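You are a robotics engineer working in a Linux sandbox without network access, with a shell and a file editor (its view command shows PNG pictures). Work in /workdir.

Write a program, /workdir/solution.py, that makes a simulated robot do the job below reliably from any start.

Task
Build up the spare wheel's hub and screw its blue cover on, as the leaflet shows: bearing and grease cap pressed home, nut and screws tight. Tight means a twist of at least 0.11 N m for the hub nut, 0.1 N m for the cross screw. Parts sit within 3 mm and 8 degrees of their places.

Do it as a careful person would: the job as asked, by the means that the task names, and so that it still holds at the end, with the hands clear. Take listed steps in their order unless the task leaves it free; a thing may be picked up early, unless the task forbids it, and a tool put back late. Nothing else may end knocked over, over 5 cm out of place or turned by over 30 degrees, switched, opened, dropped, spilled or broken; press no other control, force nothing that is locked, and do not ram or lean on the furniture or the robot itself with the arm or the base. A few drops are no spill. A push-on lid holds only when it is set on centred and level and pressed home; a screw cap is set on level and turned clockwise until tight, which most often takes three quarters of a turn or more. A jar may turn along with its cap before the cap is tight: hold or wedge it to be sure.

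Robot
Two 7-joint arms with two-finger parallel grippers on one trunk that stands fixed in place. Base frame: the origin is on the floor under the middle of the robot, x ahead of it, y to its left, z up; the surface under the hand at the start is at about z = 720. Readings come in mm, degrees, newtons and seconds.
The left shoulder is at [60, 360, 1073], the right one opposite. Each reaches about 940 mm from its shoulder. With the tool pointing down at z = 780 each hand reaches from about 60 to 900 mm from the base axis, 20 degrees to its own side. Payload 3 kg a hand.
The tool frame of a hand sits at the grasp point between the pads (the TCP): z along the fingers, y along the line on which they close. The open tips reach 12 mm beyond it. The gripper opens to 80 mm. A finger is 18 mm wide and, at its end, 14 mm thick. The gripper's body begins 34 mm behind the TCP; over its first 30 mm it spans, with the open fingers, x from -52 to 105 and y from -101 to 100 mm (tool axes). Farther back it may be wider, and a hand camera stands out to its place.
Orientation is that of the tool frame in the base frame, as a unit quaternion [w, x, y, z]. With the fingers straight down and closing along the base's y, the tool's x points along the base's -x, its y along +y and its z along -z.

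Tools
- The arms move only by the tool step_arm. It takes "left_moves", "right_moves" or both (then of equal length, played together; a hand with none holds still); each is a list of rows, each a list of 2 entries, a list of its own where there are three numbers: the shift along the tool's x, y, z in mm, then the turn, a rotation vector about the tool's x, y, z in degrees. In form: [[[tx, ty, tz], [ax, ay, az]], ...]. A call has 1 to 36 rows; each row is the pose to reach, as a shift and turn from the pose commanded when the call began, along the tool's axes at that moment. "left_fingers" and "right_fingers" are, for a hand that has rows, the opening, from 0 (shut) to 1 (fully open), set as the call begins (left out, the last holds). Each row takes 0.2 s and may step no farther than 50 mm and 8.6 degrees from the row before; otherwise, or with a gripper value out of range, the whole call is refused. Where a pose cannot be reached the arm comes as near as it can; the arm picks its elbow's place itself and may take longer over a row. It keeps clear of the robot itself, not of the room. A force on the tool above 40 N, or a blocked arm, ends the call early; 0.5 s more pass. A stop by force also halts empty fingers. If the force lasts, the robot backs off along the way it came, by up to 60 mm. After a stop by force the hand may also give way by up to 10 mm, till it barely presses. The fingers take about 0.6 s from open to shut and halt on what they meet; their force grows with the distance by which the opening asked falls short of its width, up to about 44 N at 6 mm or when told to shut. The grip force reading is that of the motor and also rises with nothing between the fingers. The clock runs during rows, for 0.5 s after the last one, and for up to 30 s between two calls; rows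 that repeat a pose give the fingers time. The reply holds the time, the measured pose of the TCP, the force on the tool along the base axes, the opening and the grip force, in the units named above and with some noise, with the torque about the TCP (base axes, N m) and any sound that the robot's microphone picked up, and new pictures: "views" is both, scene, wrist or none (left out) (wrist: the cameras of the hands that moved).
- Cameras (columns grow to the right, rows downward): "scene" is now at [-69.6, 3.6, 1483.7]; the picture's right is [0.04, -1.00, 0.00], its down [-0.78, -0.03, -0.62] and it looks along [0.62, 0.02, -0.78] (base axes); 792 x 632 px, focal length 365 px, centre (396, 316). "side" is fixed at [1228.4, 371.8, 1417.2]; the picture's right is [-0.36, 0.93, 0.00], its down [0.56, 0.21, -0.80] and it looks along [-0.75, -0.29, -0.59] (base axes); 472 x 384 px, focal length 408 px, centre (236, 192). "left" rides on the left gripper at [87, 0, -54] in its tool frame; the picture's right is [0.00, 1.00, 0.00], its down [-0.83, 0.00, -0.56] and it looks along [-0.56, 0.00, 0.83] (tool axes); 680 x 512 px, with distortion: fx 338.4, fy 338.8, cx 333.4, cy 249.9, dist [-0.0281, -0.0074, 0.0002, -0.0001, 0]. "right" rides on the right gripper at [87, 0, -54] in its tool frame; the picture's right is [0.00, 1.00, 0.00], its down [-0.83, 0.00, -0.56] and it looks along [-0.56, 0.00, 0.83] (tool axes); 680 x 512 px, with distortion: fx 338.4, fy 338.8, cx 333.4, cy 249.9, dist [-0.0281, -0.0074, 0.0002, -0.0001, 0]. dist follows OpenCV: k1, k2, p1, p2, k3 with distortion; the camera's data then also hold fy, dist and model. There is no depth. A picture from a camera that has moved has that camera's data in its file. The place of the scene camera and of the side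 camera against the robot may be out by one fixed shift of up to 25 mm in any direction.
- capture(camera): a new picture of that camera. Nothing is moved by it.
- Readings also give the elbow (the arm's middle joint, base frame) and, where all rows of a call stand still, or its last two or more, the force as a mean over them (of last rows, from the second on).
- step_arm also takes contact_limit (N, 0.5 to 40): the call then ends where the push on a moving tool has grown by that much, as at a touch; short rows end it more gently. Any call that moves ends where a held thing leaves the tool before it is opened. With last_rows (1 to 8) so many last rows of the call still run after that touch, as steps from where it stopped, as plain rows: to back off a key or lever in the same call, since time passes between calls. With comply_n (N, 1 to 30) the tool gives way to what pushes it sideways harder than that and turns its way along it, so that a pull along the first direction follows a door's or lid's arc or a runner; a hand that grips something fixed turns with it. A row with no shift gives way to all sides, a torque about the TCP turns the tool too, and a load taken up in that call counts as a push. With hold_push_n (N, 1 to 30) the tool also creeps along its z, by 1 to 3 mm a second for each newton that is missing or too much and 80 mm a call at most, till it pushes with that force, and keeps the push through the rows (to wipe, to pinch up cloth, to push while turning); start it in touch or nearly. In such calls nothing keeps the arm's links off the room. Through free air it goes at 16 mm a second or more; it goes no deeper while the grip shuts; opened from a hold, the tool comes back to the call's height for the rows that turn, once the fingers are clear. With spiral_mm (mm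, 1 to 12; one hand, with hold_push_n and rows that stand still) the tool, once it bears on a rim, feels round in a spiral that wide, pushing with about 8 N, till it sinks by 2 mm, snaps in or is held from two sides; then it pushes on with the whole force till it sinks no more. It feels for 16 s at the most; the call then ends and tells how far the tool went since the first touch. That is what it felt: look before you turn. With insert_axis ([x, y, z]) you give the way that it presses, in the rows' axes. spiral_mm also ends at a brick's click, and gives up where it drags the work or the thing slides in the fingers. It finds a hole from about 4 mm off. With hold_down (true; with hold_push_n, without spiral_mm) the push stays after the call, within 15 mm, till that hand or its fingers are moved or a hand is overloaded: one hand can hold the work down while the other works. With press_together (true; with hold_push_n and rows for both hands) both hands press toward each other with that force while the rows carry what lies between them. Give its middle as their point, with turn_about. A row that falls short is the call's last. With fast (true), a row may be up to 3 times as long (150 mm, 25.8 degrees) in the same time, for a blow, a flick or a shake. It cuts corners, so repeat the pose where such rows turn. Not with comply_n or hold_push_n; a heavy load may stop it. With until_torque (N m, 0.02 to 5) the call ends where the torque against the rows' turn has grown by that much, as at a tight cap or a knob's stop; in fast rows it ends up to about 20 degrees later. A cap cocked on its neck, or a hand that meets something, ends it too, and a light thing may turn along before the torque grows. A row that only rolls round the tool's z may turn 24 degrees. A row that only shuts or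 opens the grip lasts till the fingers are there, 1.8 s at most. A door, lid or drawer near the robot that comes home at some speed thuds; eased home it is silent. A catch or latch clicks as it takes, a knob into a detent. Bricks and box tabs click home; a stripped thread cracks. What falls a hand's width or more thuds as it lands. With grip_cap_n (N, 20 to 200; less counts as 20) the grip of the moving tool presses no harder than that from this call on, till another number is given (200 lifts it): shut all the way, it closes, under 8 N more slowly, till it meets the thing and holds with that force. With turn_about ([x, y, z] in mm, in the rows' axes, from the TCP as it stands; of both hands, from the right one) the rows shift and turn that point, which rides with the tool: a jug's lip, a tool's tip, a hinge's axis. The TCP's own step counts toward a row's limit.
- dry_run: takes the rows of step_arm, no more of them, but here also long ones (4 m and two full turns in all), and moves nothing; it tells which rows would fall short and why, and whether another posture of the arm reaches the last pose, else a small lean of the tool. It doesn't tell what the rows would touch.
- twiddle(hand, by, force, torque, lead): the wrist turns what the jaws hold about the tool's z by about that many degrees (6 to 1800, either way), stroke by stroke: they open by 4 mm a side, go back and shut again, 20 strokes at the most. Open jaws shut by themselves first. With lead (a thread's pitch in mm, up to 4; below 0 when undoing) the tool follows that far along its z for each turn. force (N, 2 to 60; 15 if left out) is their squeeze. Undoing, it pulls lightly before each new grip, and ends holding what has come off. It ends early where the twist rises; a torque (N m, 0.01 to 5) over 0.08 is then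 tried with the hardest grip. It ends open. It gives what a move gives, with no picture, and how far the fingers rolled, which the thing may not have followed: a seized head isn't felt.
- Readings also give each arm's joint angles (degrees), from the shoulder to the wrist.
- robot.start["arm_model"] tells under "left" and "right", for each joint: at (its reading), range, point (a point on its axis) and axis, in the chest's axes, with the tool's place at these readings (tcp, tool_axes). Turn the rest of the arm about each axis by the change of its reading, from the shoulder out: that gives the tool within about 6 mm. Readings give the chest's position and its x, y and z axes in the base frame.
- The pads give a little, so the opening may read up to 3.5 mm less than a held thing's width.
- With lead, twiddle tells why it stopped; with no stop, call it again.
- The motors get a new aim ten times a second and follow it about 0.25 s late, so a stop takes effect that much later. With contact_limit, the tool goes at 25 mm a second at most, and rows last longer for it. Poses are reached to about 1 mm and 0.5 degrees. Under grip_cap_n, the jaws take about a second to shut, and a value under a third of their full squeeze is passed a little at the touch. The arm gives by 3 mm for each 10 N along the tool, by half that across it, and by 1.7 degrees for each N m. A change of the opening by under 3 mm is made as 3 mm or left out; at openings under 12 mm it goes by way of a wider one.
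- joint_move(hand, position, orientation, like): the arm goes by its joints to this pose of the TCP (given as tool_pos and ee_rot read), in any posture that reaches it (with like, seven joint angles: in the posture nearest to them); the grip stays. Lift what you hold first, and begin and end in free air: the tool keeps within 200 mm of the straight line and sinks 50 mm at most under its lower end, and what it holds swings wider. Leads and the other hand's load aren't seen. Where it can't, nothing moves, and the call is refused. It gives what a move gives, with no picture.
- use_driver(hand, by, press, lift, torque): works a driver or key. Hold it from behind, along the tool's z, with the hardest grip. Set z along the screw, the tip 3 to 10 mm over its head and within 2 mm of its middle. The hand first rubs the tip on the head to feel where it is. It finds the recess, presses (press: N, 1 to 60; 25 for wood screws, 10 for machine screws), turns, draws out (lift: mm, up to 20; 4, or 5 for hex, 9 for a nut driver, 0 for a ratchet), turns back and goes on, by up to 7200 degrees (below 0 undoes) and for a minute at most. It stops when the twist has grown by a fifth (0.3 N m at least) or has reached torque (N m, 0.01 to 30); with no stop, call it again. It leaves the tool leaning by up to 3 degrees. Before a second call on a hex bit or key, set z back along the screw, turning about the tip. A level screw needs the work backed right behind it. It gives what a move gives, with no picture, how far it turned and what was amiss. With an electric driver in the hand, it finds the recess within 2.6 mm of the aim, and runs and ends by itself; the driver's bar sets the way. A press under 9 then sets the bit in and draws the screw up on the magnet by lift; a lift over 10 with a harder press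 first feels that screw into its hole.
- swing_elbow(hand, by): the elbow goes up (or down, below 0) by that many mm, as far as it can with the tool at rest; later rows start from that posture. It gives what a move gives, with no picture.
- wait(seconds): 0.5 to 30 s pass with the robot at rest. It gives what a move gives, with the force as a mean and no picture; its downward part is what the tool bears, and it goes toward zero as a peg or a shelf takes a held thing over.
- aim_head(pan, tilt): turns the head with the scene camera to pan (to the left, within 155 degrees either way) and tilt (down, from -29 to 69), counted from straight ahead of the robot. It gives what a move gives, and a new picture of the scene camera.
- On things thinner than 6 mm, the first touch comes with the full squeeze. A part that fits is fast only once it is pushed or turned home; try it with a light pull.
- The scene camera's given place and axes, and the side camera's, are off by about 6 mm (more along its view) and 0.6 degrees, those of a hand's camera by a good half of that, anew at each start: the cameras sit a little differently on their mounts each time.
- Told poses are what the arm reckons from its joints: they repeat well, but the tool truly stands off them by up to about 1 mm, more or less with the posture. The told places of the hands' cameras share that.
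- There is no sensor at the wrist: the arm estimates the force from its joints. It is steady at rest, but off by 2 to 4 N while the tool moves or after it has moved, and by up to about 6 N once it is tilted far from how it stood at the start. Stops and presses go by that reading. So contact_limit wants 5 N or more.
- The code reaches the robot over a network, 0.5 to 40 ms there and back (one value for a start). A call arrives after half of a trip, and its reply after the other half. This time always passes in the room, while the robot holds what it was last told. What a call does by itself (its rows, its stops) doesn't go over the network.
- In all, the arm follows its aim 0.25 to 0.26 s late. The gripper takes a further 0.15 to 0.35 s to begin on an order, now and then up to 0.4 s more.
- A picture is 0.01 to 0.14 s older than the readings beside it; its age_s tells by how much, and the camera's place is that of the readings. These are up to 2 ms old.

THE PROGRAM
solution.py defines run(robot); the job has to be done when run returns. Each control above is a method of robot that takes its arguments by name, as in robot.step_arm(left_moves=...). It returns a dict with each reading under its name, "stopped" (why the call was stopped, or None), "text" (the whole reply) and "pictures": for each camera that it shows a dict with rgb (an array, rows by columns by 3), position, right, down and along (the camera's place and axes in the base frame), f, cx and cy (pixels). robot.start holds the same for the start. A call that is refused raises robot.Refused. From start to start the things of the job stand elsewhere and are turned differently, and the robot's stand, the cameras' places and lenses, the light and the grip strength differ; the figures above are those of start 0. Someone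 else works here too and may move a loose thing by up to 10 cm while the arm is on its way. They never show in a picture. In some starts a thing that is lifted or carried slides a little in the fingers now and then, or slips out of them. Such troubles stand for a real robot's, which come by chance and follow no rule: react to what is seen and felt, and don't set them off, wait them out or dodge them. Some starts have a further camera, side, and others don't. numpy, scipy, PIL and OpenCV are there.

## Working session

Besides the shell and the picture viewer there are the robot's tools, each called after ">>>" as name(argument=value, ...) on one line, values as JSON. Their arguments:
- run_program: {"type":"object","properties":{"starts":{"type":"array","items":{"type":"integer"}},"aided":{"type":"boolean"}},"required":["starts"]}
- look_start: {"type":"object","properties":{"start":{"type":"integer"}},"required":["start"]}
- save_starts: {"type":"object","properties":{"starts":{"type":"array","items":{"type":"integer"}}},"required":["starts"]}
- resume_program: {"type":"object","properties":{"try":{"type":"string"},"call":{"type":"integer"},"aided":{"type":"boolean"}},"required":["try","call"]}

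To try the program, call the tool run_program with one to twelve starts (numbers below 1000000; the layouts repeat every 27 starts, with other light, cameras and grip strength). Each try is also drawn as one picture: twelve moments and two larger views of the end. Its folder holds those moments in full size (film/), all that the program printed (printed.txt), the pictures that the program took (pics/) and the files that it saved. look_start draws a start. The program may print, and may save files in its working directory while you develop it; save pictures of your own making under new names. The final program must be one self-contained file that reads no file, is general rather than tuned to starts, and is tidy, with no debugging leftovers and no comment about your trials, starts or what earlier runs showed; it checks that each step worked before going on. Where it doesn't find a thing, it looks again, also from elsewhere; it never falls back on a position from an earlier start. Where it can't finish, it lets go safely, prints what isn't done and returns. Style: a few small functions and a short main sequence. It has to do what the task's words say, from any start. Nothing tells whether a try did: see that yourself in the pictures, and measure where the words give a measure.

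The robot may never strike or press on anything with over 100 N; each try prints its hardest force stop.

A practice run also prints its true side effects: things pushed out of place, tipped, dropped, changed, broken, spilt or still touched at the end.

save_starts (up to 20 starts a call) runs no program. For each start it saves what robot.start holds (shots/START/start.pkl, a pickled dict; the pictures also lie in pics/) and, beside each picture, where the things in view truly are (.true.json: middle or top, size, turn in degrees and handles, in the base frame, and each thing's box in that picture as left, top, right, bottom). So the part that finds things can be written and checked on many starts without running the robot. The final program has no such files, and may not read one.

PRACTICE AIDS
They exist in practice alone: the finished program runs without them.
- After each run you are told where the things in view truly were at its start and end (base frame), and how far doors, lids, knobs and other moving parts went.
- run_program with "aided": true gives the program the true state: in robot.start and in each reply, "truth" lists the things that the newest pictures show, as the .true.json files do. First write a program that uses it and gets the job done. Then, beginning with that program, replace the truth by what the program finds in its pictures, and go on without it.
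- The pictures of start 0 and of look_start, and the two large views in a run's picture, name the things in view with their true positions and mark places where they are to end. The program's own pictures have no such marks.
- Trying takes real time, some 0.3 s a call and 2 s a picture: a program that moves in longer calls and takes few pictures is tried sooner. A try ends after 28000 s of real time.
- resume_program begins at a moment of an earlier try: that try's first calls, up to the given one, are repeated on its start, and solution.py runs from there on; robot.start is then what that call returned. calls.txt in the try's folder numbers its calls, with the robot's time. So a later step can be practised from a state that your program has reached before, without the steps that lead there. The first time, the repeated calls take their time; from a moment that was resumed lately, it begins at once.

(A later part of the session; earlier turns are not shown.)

View /workdir/v/a.png

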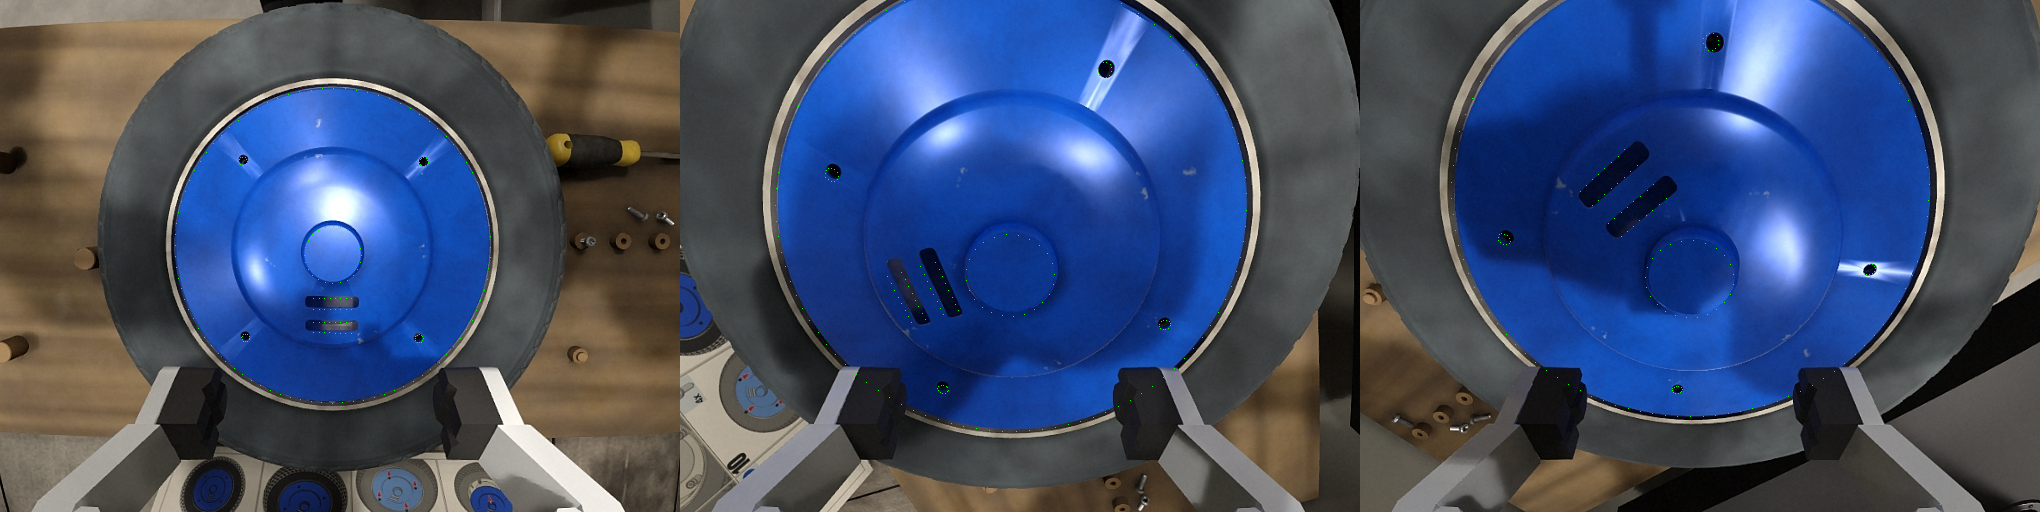

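```bash
cd /workdir; wc -l src/*.py dev/*.py dev/*.sh | tail -60; cat src/a_geometry.py src/b_site.py
```

```text
    50 src/f_wheel.py
   206 src/g_find.py
    77 src/h_grasp.py
    64 src/i_stock.py
   112 src/j_fetch.py
    79 src/k_hub.py
    86 src/l_cover.py
    17 src/m_screws.py
    61 src/n_driver.py
    46 src/y_main.py
    16 dev/c1.py
    10 dev/c2.py
    22 dev/cam.py
    25 dev/e1.py
    15 dev/e10.py
    22 dev/e11.py
    14 dev/e12.py
    27 dev/e2.py
    29 dev/e3.py
    25 dev/e4.py
    23 dev/e5.py
    17 dev/e6.py
    18 dev/e7.py
    18 dev/e8.py
    15 dev/e9.py
    19 dev/f1.py
    61 dev/fit0.py
    40 dev/kin.py
    53 dev/lib0.py
    15 dev/mont.py
    25 dev/off.py
    12 dev/sub.py
     8 dev/t1.py
    12 dev/t2.py
     4 dev/t3.py
    10 dev/t4.py
     4 dev/t5.py
    12 dev/t6.py
     8 dev/t7.py
    21 dev/t8.py
    15 dev/t9.py
     8 dev/v1.py
     9 dev/v10.py
    19 dev/v2.py
    22 dev/v3.py
    16 dev/v4.py
    14 dev/v5.py
     9 dev/v6.py
    14 dev/v7.py
     9 dev/v8.py
     8 dev/v9.py
    22 dev/w1.py
    37 dev/w2.py
    28 dev/x1.py
     3 dev/x2.py
    83 dev/x3.py
     1 dev/f1.sh
     3 dev/mk.sh
     3 dev/p.sh
  2317 total
"""Builds up the spare wheel's hub and screws its blue cover on. Units: mm, degrees, N, N m."""
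import copy
from itertools import islice

import cv2
import numpy as np
from scipy.spatial.transform import Rotation as Rot

X, Y, Z = np.eye(3)


class GiveUp(Exception):
    """A step cannot be finished."""


class Retry(Exception):
    """A step went wrong in a way that a fresh look and another go may mend."""


# ---------------------------------------------------------------- geometry

def norm(v):
    return np.linalg.norm(v, axis=-1)


def unit(v):
    return v / (norm(v)[..., None] + 1e-12)


def dot(u, v):
    return np.sum(u * v, axis=-1)


def apply(R, v):
    return np.einsum('...ij,...j->...i', R, v)


def turn(axis, degrees):
    """Rotation matrices about a unit axis."""
    a = np.radians(degrees)[..., None, None]
    K = np.cross(np.eye(3), axis)
    return np.eye(3) + np.sin(a) * K + (1 - np.cos(a)) * (K @ K)


def angle(u, v):
    return np.degrees(np.arccos(np.clip(dot(unit(u), unit(v)), -1, 1)))


def angle_about(axis, u, v):
    """The turn about axis that takes u toward v."""
    return np.degrees(np.arctan2(dot(axis, np.cross(u, v)), dot(u, v) - dot(u, axis) * dot(v, axis)))


def angle_for(axis, u, v, product, branch):
    """The turn of u about axis that gives it this dot product with v (nan if there is none)."""
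    reach = norm(np.cross(axis, u)) * norm(np.cross(axis, v))
    cosine = (product - dot(u, axis) * dot(v, axis)) / (reach + 1e-12)
    return angle_about(axis, u, v) + branch * np.degrees(np.arccos(np.where(np.abs(cosine) <= 1, cosine, np.nan)))


def facing(yaw=0., pitch=0., roll=0.):
    """Tool axes. At zero the fingers point down with the camera behind them; pitch lowers the camera."""
    return turn(Z, yaw) @ np.diag([-1., 1., -1.]) @ turn(Y, -pitch) @ turn(X, roll)


def frame(x, z):
    """Tool axes with this z, and with x as near to the given one as can be."""
    y = unit(np.cross(z, x))
    return np.c_[np.cross(y, z), y, z]


def across(axis):
    """Two unit vectors square to an axis and to each other."""
    u = unit(np.cross(Y if abs(axis[1]) < .9 else X, axis))
    return u, np.cross(axis, u)


def grid(xs, ys, zs):
    return np.stack(np.meshgrid(xs, ys, zs, indexing='ij'), -1).reshape(-1, 3).astype(float)


def cylinder_distance(points, centre, axis, radius, half):
    along = (points - centre) @ axis
    side = np.sqrt(np.maximum(dot(points - centre, points - centre) - along ** 2, 0)) - radius
    end = np.abs(along) - half
    return np.hypot(np.maximum(side, 0), np.maximum(end, 0)) + np.minimum(np.maximum(side, end), 0)


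def box_distance(points, low, high):
    out = np.maximum(np.asarray(low) - points, points - high)
    return norm(np.maximum(out, 0)) + np.minimum(out.max(-1), 0)


class Chain:
    """Kinematics of one arm."""

    def __init__(self, model, chest, chest_axes):
        self.at = np.array(model['at'])
        self.low, self.high = np.array(model['range']).T
        self.points = chest + np.array(model['point']) @ chest_axes
        self.axes = unit(np.array(model['axis']) @ chest_axes)
        self.tcp = chest + np.array(model['tcp']) @ chest_axes
        self.tool = Rot.from_matrix((np.array(model['tool_axes']) @ chest_axes).T).as_matrix()

    def forward(self, q):
        """For rows of joint angles: the TCP, the tool's axes, and each joint's point and axis."""
        R, shift, points, axes = np.tile(np.eye(3), (len(q), 1, 1)), np.zeros(3), [], []
        for point, axis, change in zip(self.points, self.axes, (q - self.at).T):
            points.append(R @ point + shift)
            axes.append(R @ axis)
            R = R @ turn(axis, change)
            shift = points[-1] - R @ point
        return R @ self.tcp + shift, R @ self.tool, points, axes

    def inverse(self, p, R):
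        """Rows of joint angles that reach a pose, one for each sampled angle of the last joint and each branch."""
        a, (shoulder, elbow, wrist, flange) = self.axes, self.points[[0, 3, 5, 6]]
        last, wrist_branch, shoulder_branch = grid(np.arange(self.low[6], self.high[6], 1.5), (1, -1), (1, -1)).T
        d = np.zeros((7, len(last)))
        d[6] = last - self.at[6]
        hand = R @ self.tool.T
        link = hand @ turn(a[6], -d[6])
        back = shoulder - (p + hand @ (flange - self.tcp) + link @ (wrist - flange))
        upper, lower = shoulder - elbow, wrist - elbow
        product = (upper @ upper + lower @ lower - dot(back, back)) / 2
        d[3] = angle_for(a[3], lower, upper, product, -np.sign(angle_about(a[3], lower, upper)))
        seen, wanted = apply(link.swapaxes(1, 2), back), turn(a[3], -d[3]) @ upper - lower
        d[5] = angle_for(a[5], seen, a[4], wanted @ a[4], wrist_branch)
        d[4] = angle_about(a[4], apply(turn(a[5], d[5]), seen), wanted)
        arm = link @ turn(a[5], -d[5]) @ turn(a[4], -d[4]) @ turn(a[3], -d[3])
        d[1] = angle_for(a[1], a[2], a[0], arm @ a[2] @ a[0], shoulder_branch)
        d[0] = angle_about(a[0], turn(a[1], d[1]) @ a[2], arm @ a[2])
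        d[2] = angle_about(a[2], a[1], turn(a[1], -d[1]) @ turn(a[0], -d[0]) @ arm @ a[1])
        middle = (self.low + self.high) / 2
        q = (self.at + d.T - middle + 180) % 360 - 180 + middle
        return q[((q > self.low) & (q < self.high)).all(1)]


# ---------------------------------------------------------------- the fixture and the hand

TABLE = 720.
BOARD = TABLE + 12
DISC = BOARD + 46                     # the wheel's floor, round the hub
BOARD_END, BOARD_SIDE, WALL = 230., 460., 485.
STANDS = [(-5., 274. + 47 * i) for i in range(4)]
POSTS = [(73.5 * sx, 73.5 * sy) for sx, sy in ((1, -1), (1, 1), (-1, -1), (-1, 1))]
PEG = (125., 280.)
CAMERA, SIGHT = np.array([87., 0, -54]), np.array([-.5627, 0, .8266])
TIP = 12.


class Site:
    """The wheel on its board and what stands round it. Its axes: x away from the robot, y toward the wall."""

    def __init__(self, centre, yaw=0.):
        self.origin, self.yaw, self.axes = centre - DISC * Z, yaw, turn(Z, yaw)
        self.wall = WALL
        self.parts, self.fitted, self.wood, self.surveys = [], [], None, 0
        self.unfitted = {kind: kind.count for kind in (BEARING, SPACER, SEAL, WASHER, NUT, CAP, BUSH, SCREW)}

    def at(self, x, y, z):
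        return self.origin + self.axes @ [x, y, z]

    def local(self, p):
        return (p - self.origin) @ self.axes

    def ground(self, p):
        p = self.local(p)
        return np.where((p[..., 0] < BOARD_END) & (p[..., 1] < BOARD_SIDE), BOARD, TABLE)

    def floor_distance(self, points):
        p = self.local(points)
        return np.minimum(p[..., 2] - TABLE, box_distance(p, (-300, -500, 0), (BOARD_END, BOARD_SIDE, BOARD)))

    def distance(self, points):
        """How far points are from everything upright that stays where it is."""
        p = self.local(points)
        r, z = norm(p[..., :2]), p[..., 2]
        tyre = box_distance(np.stack([r, z], -1), (143, 0), (197, DISC + 28)) - 20
        rim = box_distance(np.stack([r, z], -1), (124, 0), (150, DISC + 46))
        leaflet = box_distance((p - (240, 0, TABLE)) @ turn(Y, 30.), (-5, -275, 0), (150, 165, 320))
        near = [self.wall - p[..., 1], tyre, rim, leaflet]
        near += [cylinder_distance(p, np.array([x, y, BOARD]), Z, 9, 8) for x, y in STANDS]
        near += [part.distance(points) for part in self.fitted]
        near.append(cylinder_distance(p, np.array([*PEG, BOARD]), Z, 8, 10))
        return np.min(near, axis=0)


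def finger_points(gap):
    """Points on the finger whose pad stands gap to the tool's +y side (below 0: the other finger)."""
    tip = grid(np.linspace(-9, 9, 5), np.linspace(0, 14, 4), (TIP, 6, -1, -9))
    stem = grid((-10.5, 0, 10.5), (3, 24), (-20, -30))
    return (np.r_[tip, stem] + abs(gap) * Y) * [1, np.sign(gap), 1]


BODY = np.r_[grid((-22, 22), np.linspace(-101, 101, 15), (-34,)), grid((0,), np.linspace(-101, 101, 15), (-34,)),
             grid((-32, 32), (-101, -50, 50, 101), (-70, -100)), grid((0,), (-112, 112), (-105,)),
             grid((-52, -38), (-12, 0, 12), (-45, -75)), grid((-66,), (-66, 66), (-115, -150)),
             grid((45, 62, 80, 96), (-15, 0, 15), (-49,)), grid((109,), (-15, 0, 15), (-69,))]


def hand_points(p, R, opening):
    points = np.r_[finger_points(opening / 2 + .01), finger_points(-opening / 2 - .01), BODY]
    return p[..., None, :] + points @ R.swapaxes(-1, -2)
```

```bash
cd /workdir; cat src/c_arm.py
```

```text
# ---------------------------------------------------------------- moving an arm

class Arm:
    """One arm. Every move is reckoned from the pose that was last measured."""

    def __init__(self, robot, side):
        self.robot, self.side, self.site, self.mount = robot, side, None, np.zeros(6)
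        start = robot.start
        self.chain = Chain(start['arm_model'][side], np.array(start['chest position']), np.array(start['chest axes']))
        self.held, self.snapped = None, False
        self.read(start)

    def read(self, reply):
        def value(name):
            return np.array(reply[f'{self.side}_{name}'], float)
        self.reply, self.stopped = reply, reply.get('stopped')
        self.p, self.R = value('tool_pos'), Rot.from_quat(np.roll(value('ee_rot'), -1)).as_matrix()
        self.q, self.force, self.moment = value('joint angles'), value('force'), value('moment')
        self.opening = float(value('opening'))
        self.snapped |= 'snap' in reply.get('text', '')
        if self.held and self.opening < self.held.least:
            self.held = None
            raise Retry('a part slipped out')

    def rows(self, rows, opening=None, **options):
        if opening is not None:
            options[self.side + '_fingers'] = float(np.clip(opening / 80, 0, 1))
        self.read(self.robot.step_arm(**{self.side + '_moves': np.array(rows, float).tolist()}, **options))

    def hold(self, rows=1, **options):
        self.rows(np.zeros((rows, 2, 3)), **options)

    def move(self, p, R=None, step=45., **options):
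        """A straight move. Tells whether it ran to its end."""
        R = self.R if R is None else R
        change = np.array([(p - self.p) @ self.R, Rot.from_matrix(self.R.T @ R).as_rotvec(degrees=True)])
        count = int(np.ceil(max(norm(change[0]) / step, norm(change[1]) / 8.4, 1)))
        self.rows([change * (i + 1) / count for i in range(min(count, 36))], **options)
        if count > 36 and not self.stopped:
            return self.move(p, R, step, **options)
        return not self.stopped

    def settle(self, p, R, within=.45):
        """Creeps to a pose: the joints stick, so a move may end up to a millimetre off."""
        for _ in range(4):
            if norm(p - self.p) > within:
                self.move(self.p + .8 * (p - self.p), R)

    def spin(self, degrees, **options):
        """Rolls the tool about its z as far as the wrist allows. Returns how far it went."""
        wrist = self.q[6]
        degrees = np.clip(degrees, wrist - self.chain.high[6] + 8, wrist - self.chain.low[6] - 8)
        count = int(abs(degrees) / 23.9) + 1
        self.rows([[np.zeros(3), Z * degrees * min(row / count, 1)] for row in range(1, count + 2)], **options)
        return wrist - self.q[6]

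    def link_clearance(self, q):
        _, _, points, axes = self.chain.forward(q)
        outward = axes[5] * (1 if self.side == 'left' else -1)
        balls = [points[3] + 60 * axes[3], points[3] - 60 * axes[3], points[5] + 30 * outward,
                 points[5] - 75 * outward, (points[3] + points[5]) / 2, points[6], points[6] + 40 * axes[6]]
        balls = np.array(balls)
        return np.minimum(self.site.distance(balls), self.site.floor_distance(balls)).min(0) - 57

    def postures(self, p, R):
        """Joint angles that reach a pose clear of the room, the best first, and what they cost."""
        q = self.chain.inverse(p, R)
        margin = np.minimum(q - self.chain.low, self.chain.high - q)
        q, margin = q[margin.min(1) > 4], margin[margin.min(1) > 4]
        if not len(q):
            return q, np.zeros(0)
        clear = self.link_clearance(q)
        shoulder, _, _, elbow, _, wrist, _ = self.chain.forward(q)[2]
        swing = angle_about(unit(wrist - shoulder), Z, elbow - shoulder)
        cost = ((np.maximum(25 - margin, 0) / 15) ** 2).sum(1) + (np.maximum(50 - clear, 0) / 25) ** 2
        cost += (swing / 30) ** 2 + (q[:, 2] / 45) ** 2 + (q[:, 4] / 120) ** 2 + np.exp(-(q[:, 5] / 10) ** 2)
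        order = [i for i in np.argsort(cost) if clear[i] > 12 and abs(swing[i]) < 60 and abs(q[i, 2]) < 75]
        return q[order], cost[order]

    def effort(self, p, R):
        costs = self.postures(p, R)[1]
        return costs[0] if len(costs) else np.inf

    def way_is_free(self, first, last):
        """Whether the joints can go straight from one posture to another."""
        q = np.linspace(first, last, 24)
        p, R, _, _ = self.chain.forward(q)
        hand = hand_points(p, R, self.opening)
        if self.held:
            hand = np.concatenate([hand, p[:, None] + self.held.load() @ R.swapaxes(1, 2)], 1)
        near = np.minimum(self.site.distance(hand), self.site.floor_distance(hand) - 25).min(1)
        for part in self.site.parts:
            near = np.minimum(near, part.distance(hand).min(1))
        near = np.minimum(near, self.link_clearance(q))
        rise = 2.5 * np.minimum(np.arange(24), np.arange(24)[::-1])
        needed = np.minimum(25, min(near[0], near[-1]) - 2 + rise)
        stray = norm(np.cross(p - p[0], unit(p[-1] - p[0]))).max()
        return (near >= needed).all() and stray < 160 and p[:, 2].min() > min(p[0, 2], p[-1, 2]) - 35

    def by_joints(self, q, p=None, R=None):
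        if p is None:
            p, R = (value[0] for value in self.chain.forward(q[None])[:2])
        orientation = np.roll(Rot.from_matrix(R).as_quat(), 1).tolist()
        try:
            self.read(self.robot.joint_move(hand=self.side, position=p.tolist(), orientation=orientation,
                                            like=q.tolist()))
        except self.robot.Refused:
            return False
        return not self.stopped

    def detours(self, p, R):
        """Postures to pass through where the straight way to a pose is not free."""
        for rise, retreat in ((60, 0), (60, 60), (130, 60), (130, 150)):
            for place, axes in (((self.p + p) / 2, None), (p, R), (self.p, self.R), (self.site.at(30, 130, 0), None)):
                top = max(self.p[2], p[2]) + rise
                place = np.r_[place[:2], min(top, 1080)] - retreat * self.site.axes[:, 1]
                yield from self.postures(place, facing() if axes is None else axes)[0][:1]

    def travel(self, p, R):
        """Goes through free air to a pose, in a good posture. Tells whether it got there."""
        for q in self.postures(p, R)[0][:16:5]:
            if not self.way_is_free(self.q, q):
                via = next((v for v in self.detours(p, R) if self.way_is_free(self.q, v) and self.way_is_free(v, q)), None)
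                if via is None or not self.by_joints(via):
                    continue
            if self.by_joints(q, p, R):
                return True
        return False

    def look(self):
        return View(self.robot.capture(camera=self.side)['pictures'][self.side], self.mount, self.opening)

    def look_at(self, target, distance, choices):
        """A picture of a point, with the first of these tool orientations that can be reached; else None."""
        for R in choices:
            p = target - R @ (CAMERA + SIGHT * distance)
            if min(room(self.site, p, R, self.opening, self.site.parts)) > 12 and self.travel(p, R):
                return self.look()

    def go(self, p, R):
        if not self.travel(p, R):
            raise Retry(f'the {self.side} arm found no way')

    def feel(self, p, step=2., force=6.):
        """A slow move that ends at a touch. Tells whether there was one."""
        return not self.move(p, step=step, contact_limit=force)

    def grip(self, force=200):
        self.hold(3, opening=0, grip_cap_n=force)

    def release(self, opening):
        self.held = None
        self.hold(3, opening=opening)
```

```bash
cd /workdir; cat src/d_parts.py src/e_view.py src/f_wheel.py
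```

```text
# ---------------------------------------------------------------- the parts

class Kind:
    """A part's shape, as cylinders (radius, from, to) along its axis with the one to hold first, and its colour."""

    def __init__(self, name, colour, bodies, bore=0., bevel=.3, soft=False, count=1):
        self.name, self.colour, self.bodies, self.bore, self.count = name, colour, bodies, bore, count
        self.radius, self.half, self.bevel, self.two_sided = bodies[0][0], bodies[0][2], bevel, bore > 0
        self.soft, self.extent = soft, np.abs(bodies).max()


BEARING = Kind('bearing', 'red', [(16, -5, 5)], bore=6)
SPACER = Kind('spacer', 'grey', [(10, -5, 5)], bore=6.3)
SEAL = Kind('dust seal', 'orange', [(17, -3.5, 3.5)], bore=10.5, soft=True)
WASHER = Kind('washer', 'grey', [(12, -1, 1)], bore=6.3)
NUT = Kind('hub nut', 'gold', [(10.3, -5, 5)], bore=6)
CAP = Kind('grease cap', 'grey', [(25.3, -19.5, 19.2)], bevel=1.3)
BUSH = Kind('rubber bush', 'black', [(8, -5, 5)], bore=3.6, bevel=.6, soft=True, count=4)
SCREW = Kind('screw', 'steel', [(5.3, 7, 11), (2.7, -11, 7)], count=4)
DRIVER = Kind('screwdriver', 'gold', [(13.5, -11.5, 11.5), (16.8, 30, 85), (2.5, -112, -11.5)])
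COVER = Kind('cover', 'blue', [(23, 0, 30), (62, 0, 14)])
BLADE_TIP, HANDLE_END = -114.5, 89.5         # along the screwdriver, from the middle of its yellow collar


class Part:
    """A part where it was seen. axis points to its top; level is its height if it sits on a peg, stand or seat."""

    def __init__(self, kind, centre, axis=Z, score=1., level=None, views=()):
        self.kind, self.centre, self.axis, self.score, self.level = kind, centre, axis, score, level
        self.views = list(views)
        if kind.two_sided and self.axis[2] < 0:
            self.axis = -self.axis

    @property
    def tilt(self):
        return angle(self.axis, Z)

    def distance(self, points):
        return np.min([cylinder_distance(points, self.centre + self.axis * (a + b) / 2, self.axis, r, (b - a) / 2)
                       for r, a, b in self.kind.bodies], axis=0)

    def skin(self):
        return self.centre + skin(self.kind, self.axis[None])[0]

    def depth(self, way=Z):
        """How far the part reaches from its centre against a direction."""
        c = self.axis @ way
        return max(r * np.sqrt(max(1 - c * c, 0)) - min(a * c, b * c) for r, a, b in self.kind.bodies)


def spokes(axes, toward, count):
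    """For rows of axes: count radial directions round each, the first as near to toward as can be."""
    u = unit(toward + [1e-4, 2e-4, 0] - axes * dot(toward, axes)[:, None])
    a = np.arange(count)[:, None] * 2 * np.pi / count
    return u[:, None] * np.cos(a) + np.cross(axes, u)[:, None] * np.sin(a)


def skin(kind, axes):
    """For rows of axes: points all over a part, from its centre."""
    rays, rings = spokes(axes, -Z, 12), []
    for r, a, b in kind.bodies:
        rings += [(r, h) for h in np.linspace(a, b, 2 + int((b - a) / 5))] + [(.55 * r, a), (.55 * r, b)]
    return np.concatenate([rays * r + axes[:, None] * h for r, h in rings], 1)


def outline(kind, centres, axes, eye):
    """For rows of poses: points on the edges that an eye sees of a part, and the pieces of edge they stand for."""
    rays, up = spokes(axes, eye - centres, 16), axes[:, None]
    near, along = (dot(eye - centres, axes) > 0)[:, None, None], np.roll(rays, -4, 1) * np.pi / 8
    front = [13, 14, 15, 0, 1, 2, 3]
    r, a, b = kind.bodies[0]
    curves = [(rays * (r - kind.bevel) + up * np.where(near, b, a), along * r),
              (rays[:, front] * r + up * np.where(near, a, b), along[:, front] * r)]
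    if kind.bore:
        curves.append((rays * kind.bore + up * np.where(near, b, a), along * kind.bore))
    for r, a, b in kind.bodies:
        count = max(3, int((b - a) / 9))
        heights = np.linspace(a, b, 2 * count + 1)[1::2].repeat(2)[:, None]
        curves.append((rays[:, [4, 12] * count] * r + up * heights, up.repeat(2 * count, 1) * (b - a) / count))
    if kind is SCREW:
        curves.append((rays[:, ::4] * r + up * a, along[:, ::4] * r * 2))
    points, pieces = (np.concatenate(column, 1) for column in zip(*curves))
    return points + centres[:, None], pieces


def surface(kind, centres, axes, eye):
    """For rows of poses: points that an eye sees inside a part, and points that it sees just beside it."""
    rays, up = spokes(axes, eye - centres, 16), axes[:, None]
    near = np.sign(dot(eye - centres, axes))[:, None, None]
    r, a, b = kind.bodies[0]
    ends = near * np.array([-1] * 4 + [0] + [1] * 7 + [0] + [-1] * 3)[:, None]
    inside, beside = ([rays * (r + grow) + up * ((a + b) / 2 + ends * ((b - a) / 2 + grow))] for grow in (-1.4, 1.4))
    if kind is BEARING:
        inside = [rays * (r + kind.bore) / 2 + up * near * b]
    if kind is SCREW:
        r, a, b = kind.bodies[1]
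        heights = np.linspace(a + 1, b - 1, 8)[:, None]
        inside = [inside[0][:, ::2]] + [rays[:, [4, 12] * 4] * r * share + up * heights for share in (0, .5)]
        beside = [rays[:, [4, 12] * 4] * (r + 2.2) + up * (heights - 1.5), up * (a - 2.5), up * (kind.half + 2.5),
                  rays[:, [4, 12]] * (kind.radius + 2) + up * (kind.half - 2)]
    return (np.concatenate(points, 1) + centres[:, None] for points in (inside, beside))


# ---------------------------------------------------------------- pictures

def sample(image, px):
    """Values of an image at pixels, which are complex numbers: column + i row."""
    flat = np.ascontiguousarray(px, np.complex64).reshape(-1)
    padded = np.resize(flat, (len(flat) // 1024 + 1, 1024))
    values = cv2.remap(image, padded.view(np.float32).reshape(-1, 1024, 2), None, cv2.INTER_LINEAR)
    return values.reshape(-1, *image.shape[2:])[:len(flat)].reshape(px.shape + image.shape[2:])


def blurred(image, sigma):
    return cv2.GaussianBlur(image, (0, 0), sigma)


class View:
    """A picture and the camera that took it. mount is the camera's error: a shift and a turn in its own axes."""

    def __init__(self, picture, mount=np.zeros(6), opening=None):
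        self.picture, self.maps, self.muted = picture, {}, 0
        self.log = blurred(np.log(picture['rgb'].astype(np.float32) + 12), .7)
        self.told = Rot.from_matrix(np.array([picture['right'], picture['down'], picture['along']])).as_matrix()
        self.free = np.ones(self.log.shape[:2], np.float32)
        self.remount(mount)
        for gap in (opening / 2 + .01, -opening / 2 - .01) if opening is not None else ():
            finger = np.r_[finger_points(gap), finger_points(gap)[-12:] - 18 * Z]
            self.hide(picture['position'] + (finger - CAMERA) @ np.c_[Y, np.cross(SIGHT, Y), SIGHT] @ self.told)

    def remount(self, mount):
        self.eye = self.picture['position'] + mount[:3] @ self.told
        self.axes = Rot.from_rotvec(mount[3:], degrees=True).as_matrix() @ self.told

    def project(self, points):
        q, camera = (points - self.eye) @ self.axes.T, self.picture
        u = (q[..., 0] + 1j * q[..., 1]) / np.maximum(q[..., 2], 1)
        r2, k = np.minimum(u.real ** 2 + u.imag ** 2, 3), camera.get('dist', (0, 0))
        u = u * (1 + r2 * (k[0] + r2 * k[1]))
        return u.real * camera['f'] + camera['cx'] + 1j * (u.imag * camera.get('fy', camera['f']) + camera['cy'])

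    def hide(self, points, margin=7):
        px = self.project(points)
        hull = cv2.convexHull(np.c_[px.real, px.imag].clip(-3000, 3000).astype(np.int32))
        cv2.fillConvexPoly(self.free, hull, 0)
        cv2.polylines(self.free, [hull], True, 0, 2 * margin)

    def without(self, parts):
        view = copy.copy(self)
        view.free = self.free.copy()
        for part in parts:
            view.hide(part.skin(), 2)
        return view

    def shows(self, points):
        return sample(self.free, self.project(points))

    def cached(self, key, make):
        if key not in self.maps:
            self.maps[key] = make()
        return self.maps[key]

    def edge_field(self, blur):
        """At each pixel, the doubled direction across the edge there, of length 1 for a clear edge."""
        def sharp():
            g = cv2.Sobel(self.log, -1, 1, 0, scale=1 / 8) + 1j * cv2.Sobel(self.log, -1, 0, 1, scale=1 / 8)
            field = (g * g).sum(2) / ((np.abs(g) ** 2).sum(2) + .07 ** 2) * (1 - self.muted)
            return np.dstack([field.real, field.imag]).astype(np.float32)
        return self.cached(('edges', blur), (lambda: blurred(self.edge_field(0), blur)) if blur else sharp)

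    def agreement(self, px, tangents, blur):
        """From -1 to 1: how well the picture's edges run along these tangents."""
        field, double = sample(self.edge_field(blur), px), tangents * tangents
        return -(field[..., 0] * double.real + field[..., 1] * double.imag) / (np.abs(double) + 1e-9) * sample(self.free, px)

    def nearest_edges(self, points, tangents, reach):
        """For points on a curve: the nearest edge across it, the normal there, and a weight."""
        px = self.project(points)
        along = self.project(points + .1 * tangents) - px
        along /= np.abs(along) + 1e-12
        steps = np.arange(-reach - 1, reach + 1.01, .5)
        line = px[:, None] + 1j * along[:, None] * steps
        profile = sum(sample(self.log, line + along[:, None] * shift) for shift in (-1.2, 0, 1.2)) / 3
        slope, steps = norm(profile[:, 2:] - profile[:, :-2]), steps[2:-2]
        before, here, after = slope[:, :-2], slope[:, 1:-1], slope[:, 2:]
        peak = (here >= before) & (here >= after)
        best = np.arange(len(px)), (np.sqrt(here) * peak * np.exp(-.5 * (steps / reach) ** 2)).argmax(1)
        a, b, c = before[best], here[best], after[best]
        shift = steps[best[1]] + .25 * np.clip((a - c) / (a - 2 * b + c - 1e-9), -2, 2)
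        inside = sample(self.free, line).min(1) > .99
        return px + 1j * along * shift, 1j * along, np.clip(b / .15, 0, 1) * peak[best] * inside


def circle(centre, radius, count, axis=Z):
    """Points on a circle and its tangents there."""
    u, v = across(axis)
    a = np.arange(count)[:, None] * 2 * np.pi / count
    return centre + radius * (u * np.cos(a) + v * np.sin(a)), v * np.cos(a) - u * np.sin(a)


def segment(first, last, count):
    return np.linspace(first, last, count), np.tile(unit(last - first), (count, 1))


def joined(curves):
    return tuple(np.concatenate(column) for column in zip(*curves))


def fit(views, model, start, spread, reaches):
    """Lays the curves model(x, view) on the pictures' edges. Returns x and the share of them that found one."""
    x, spread = np.array(start, float), np.array(spread, float)
    for reach in reaches:
        edges, normals, weights = joined([view.nearest_edges(*model(x, view), reach) for view in views])

        def misses(y):
            px = np.concatenate([view.project(model(y, view)[0]) for view in views])
            return ((px - edges) * normals.conj()).real
        miss = misses(x)
        slopes = np.stack([(misses(x + d) - miss) / 1e-3 for d in np.eye(len(x)) * 1e-3], 1)
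        change = np.zeros(len(x))
        for _ in range(6):
            w = weights / (1 + ((miss + slopes @ change) / (.2 * reach)) ** 2)
            change = np.linalg.solve(slopes.T @ (slopes * w[:, None]) + np.diag(spread ** -2),
                                     -slopes.T @ (w * miss) - (x - start) / spread ** 2)
        x = x + change
    shown = sum(view.shows(model(x, view)[0]).sum() for view in views)
    return x, ((np.abs(misses(x)) < .8) & (weights > .3)).sum() / (shown + 10)


def best_shift(view, curves, shifts, blur):
    """The shift that lays the curves best on the picture's edges, and how well."""
    points, tangents = curves
    px = view.project(points + shifts[:, None])
    scores = view.agreement(px, view.project(points + tangents + shifts[:, None]) - px, blur).mean(1)
    return shifts[scores.argmax()], scores.max()


# ---------------------------------------------------------------- finding the wheel

RINGS = ((75.8, 0.), (123.8, 31.), (138.9, 44.7))     # radius and height of the wheel's sharp circles


def wheel_rings(centre, count=90):
    return joined([circle(centre + height * Z, radius, count) for radius, height in RINGS])


def find_wheel(view):
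    """The middle of the wheel's floor in one picture, and how well it matches."""
    rings = wheel_rings(np.zeros(3), 24)
    centre, _ = best_shift(view, rings, grid(np.arange(300, 760, 4), np.arange(-120, 360, 4), (DISC,)), 1.5)
    return best_shift(view, wheel_rings(np.zeros(3)), centre + grid(*[np.arange(-6, 7)] * 2, (-4, 0, 4)), 1)


def wheel_model(x, view):
    """x: the camera's mount, the middle of the wheel's floor and its turn."""
    view.remount(x[:6])
    holes = [circle(x[6:9] + turn(Z, x[9]) @ [*post, 31.3], 2.9, 12) for post in POSTS]
    return joined([wheel_rings(x[6:9])] + holes)


def calibrate(views, centre):
    """The camera's mount, the wheel's middle and turn from pictures of the bare wheel, and how well they fit."""
    x = np.r_[np.zeros(6), centre, 0]
    spread = np.array([3, 3, 4, .4, .4, .4, 5, 5, .1, .05])
    x, _ = fit(views, lambda y, view: tuple(part[:90] for part in wheel_model(y, view)), x, spread, (12, 12, 8))
    return fit(views, wheel_model, x, spread, (5, 4, 3, 2, 2))


def learn_site(arm, centre):
    """Looks at the bare wheel from four sides, to learn where it stands and how the hand's camera sits."""
    side = 1 if arm.side == 'left' else -1
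    for attempt in range(3):
        arm.site, views = Site(centre), []
        for distance, yaw, pitch in ((270, 0, -25), (200, 30, -10), (200, -70, -15), (200, -140, 0)):
            choices = [facing(side * (yaw + 12 * attempt + change), pitch) for change in (0, 25, -25)]
            view = arm.look_at(centre + 12 * Z, distance, choices)
            if view and not views:
                centre[:2] = find_wheel(view)[0][:2]
            views += [view] if view else []
        if len(views) > 2:
            x, share = calibrate(views, centre)
            if share > .6:
                arm.mount, arm.site = x[:6], Site(x[6:9], x[9])
                return
    raise GiveUp('the wheel could not be measured')
```

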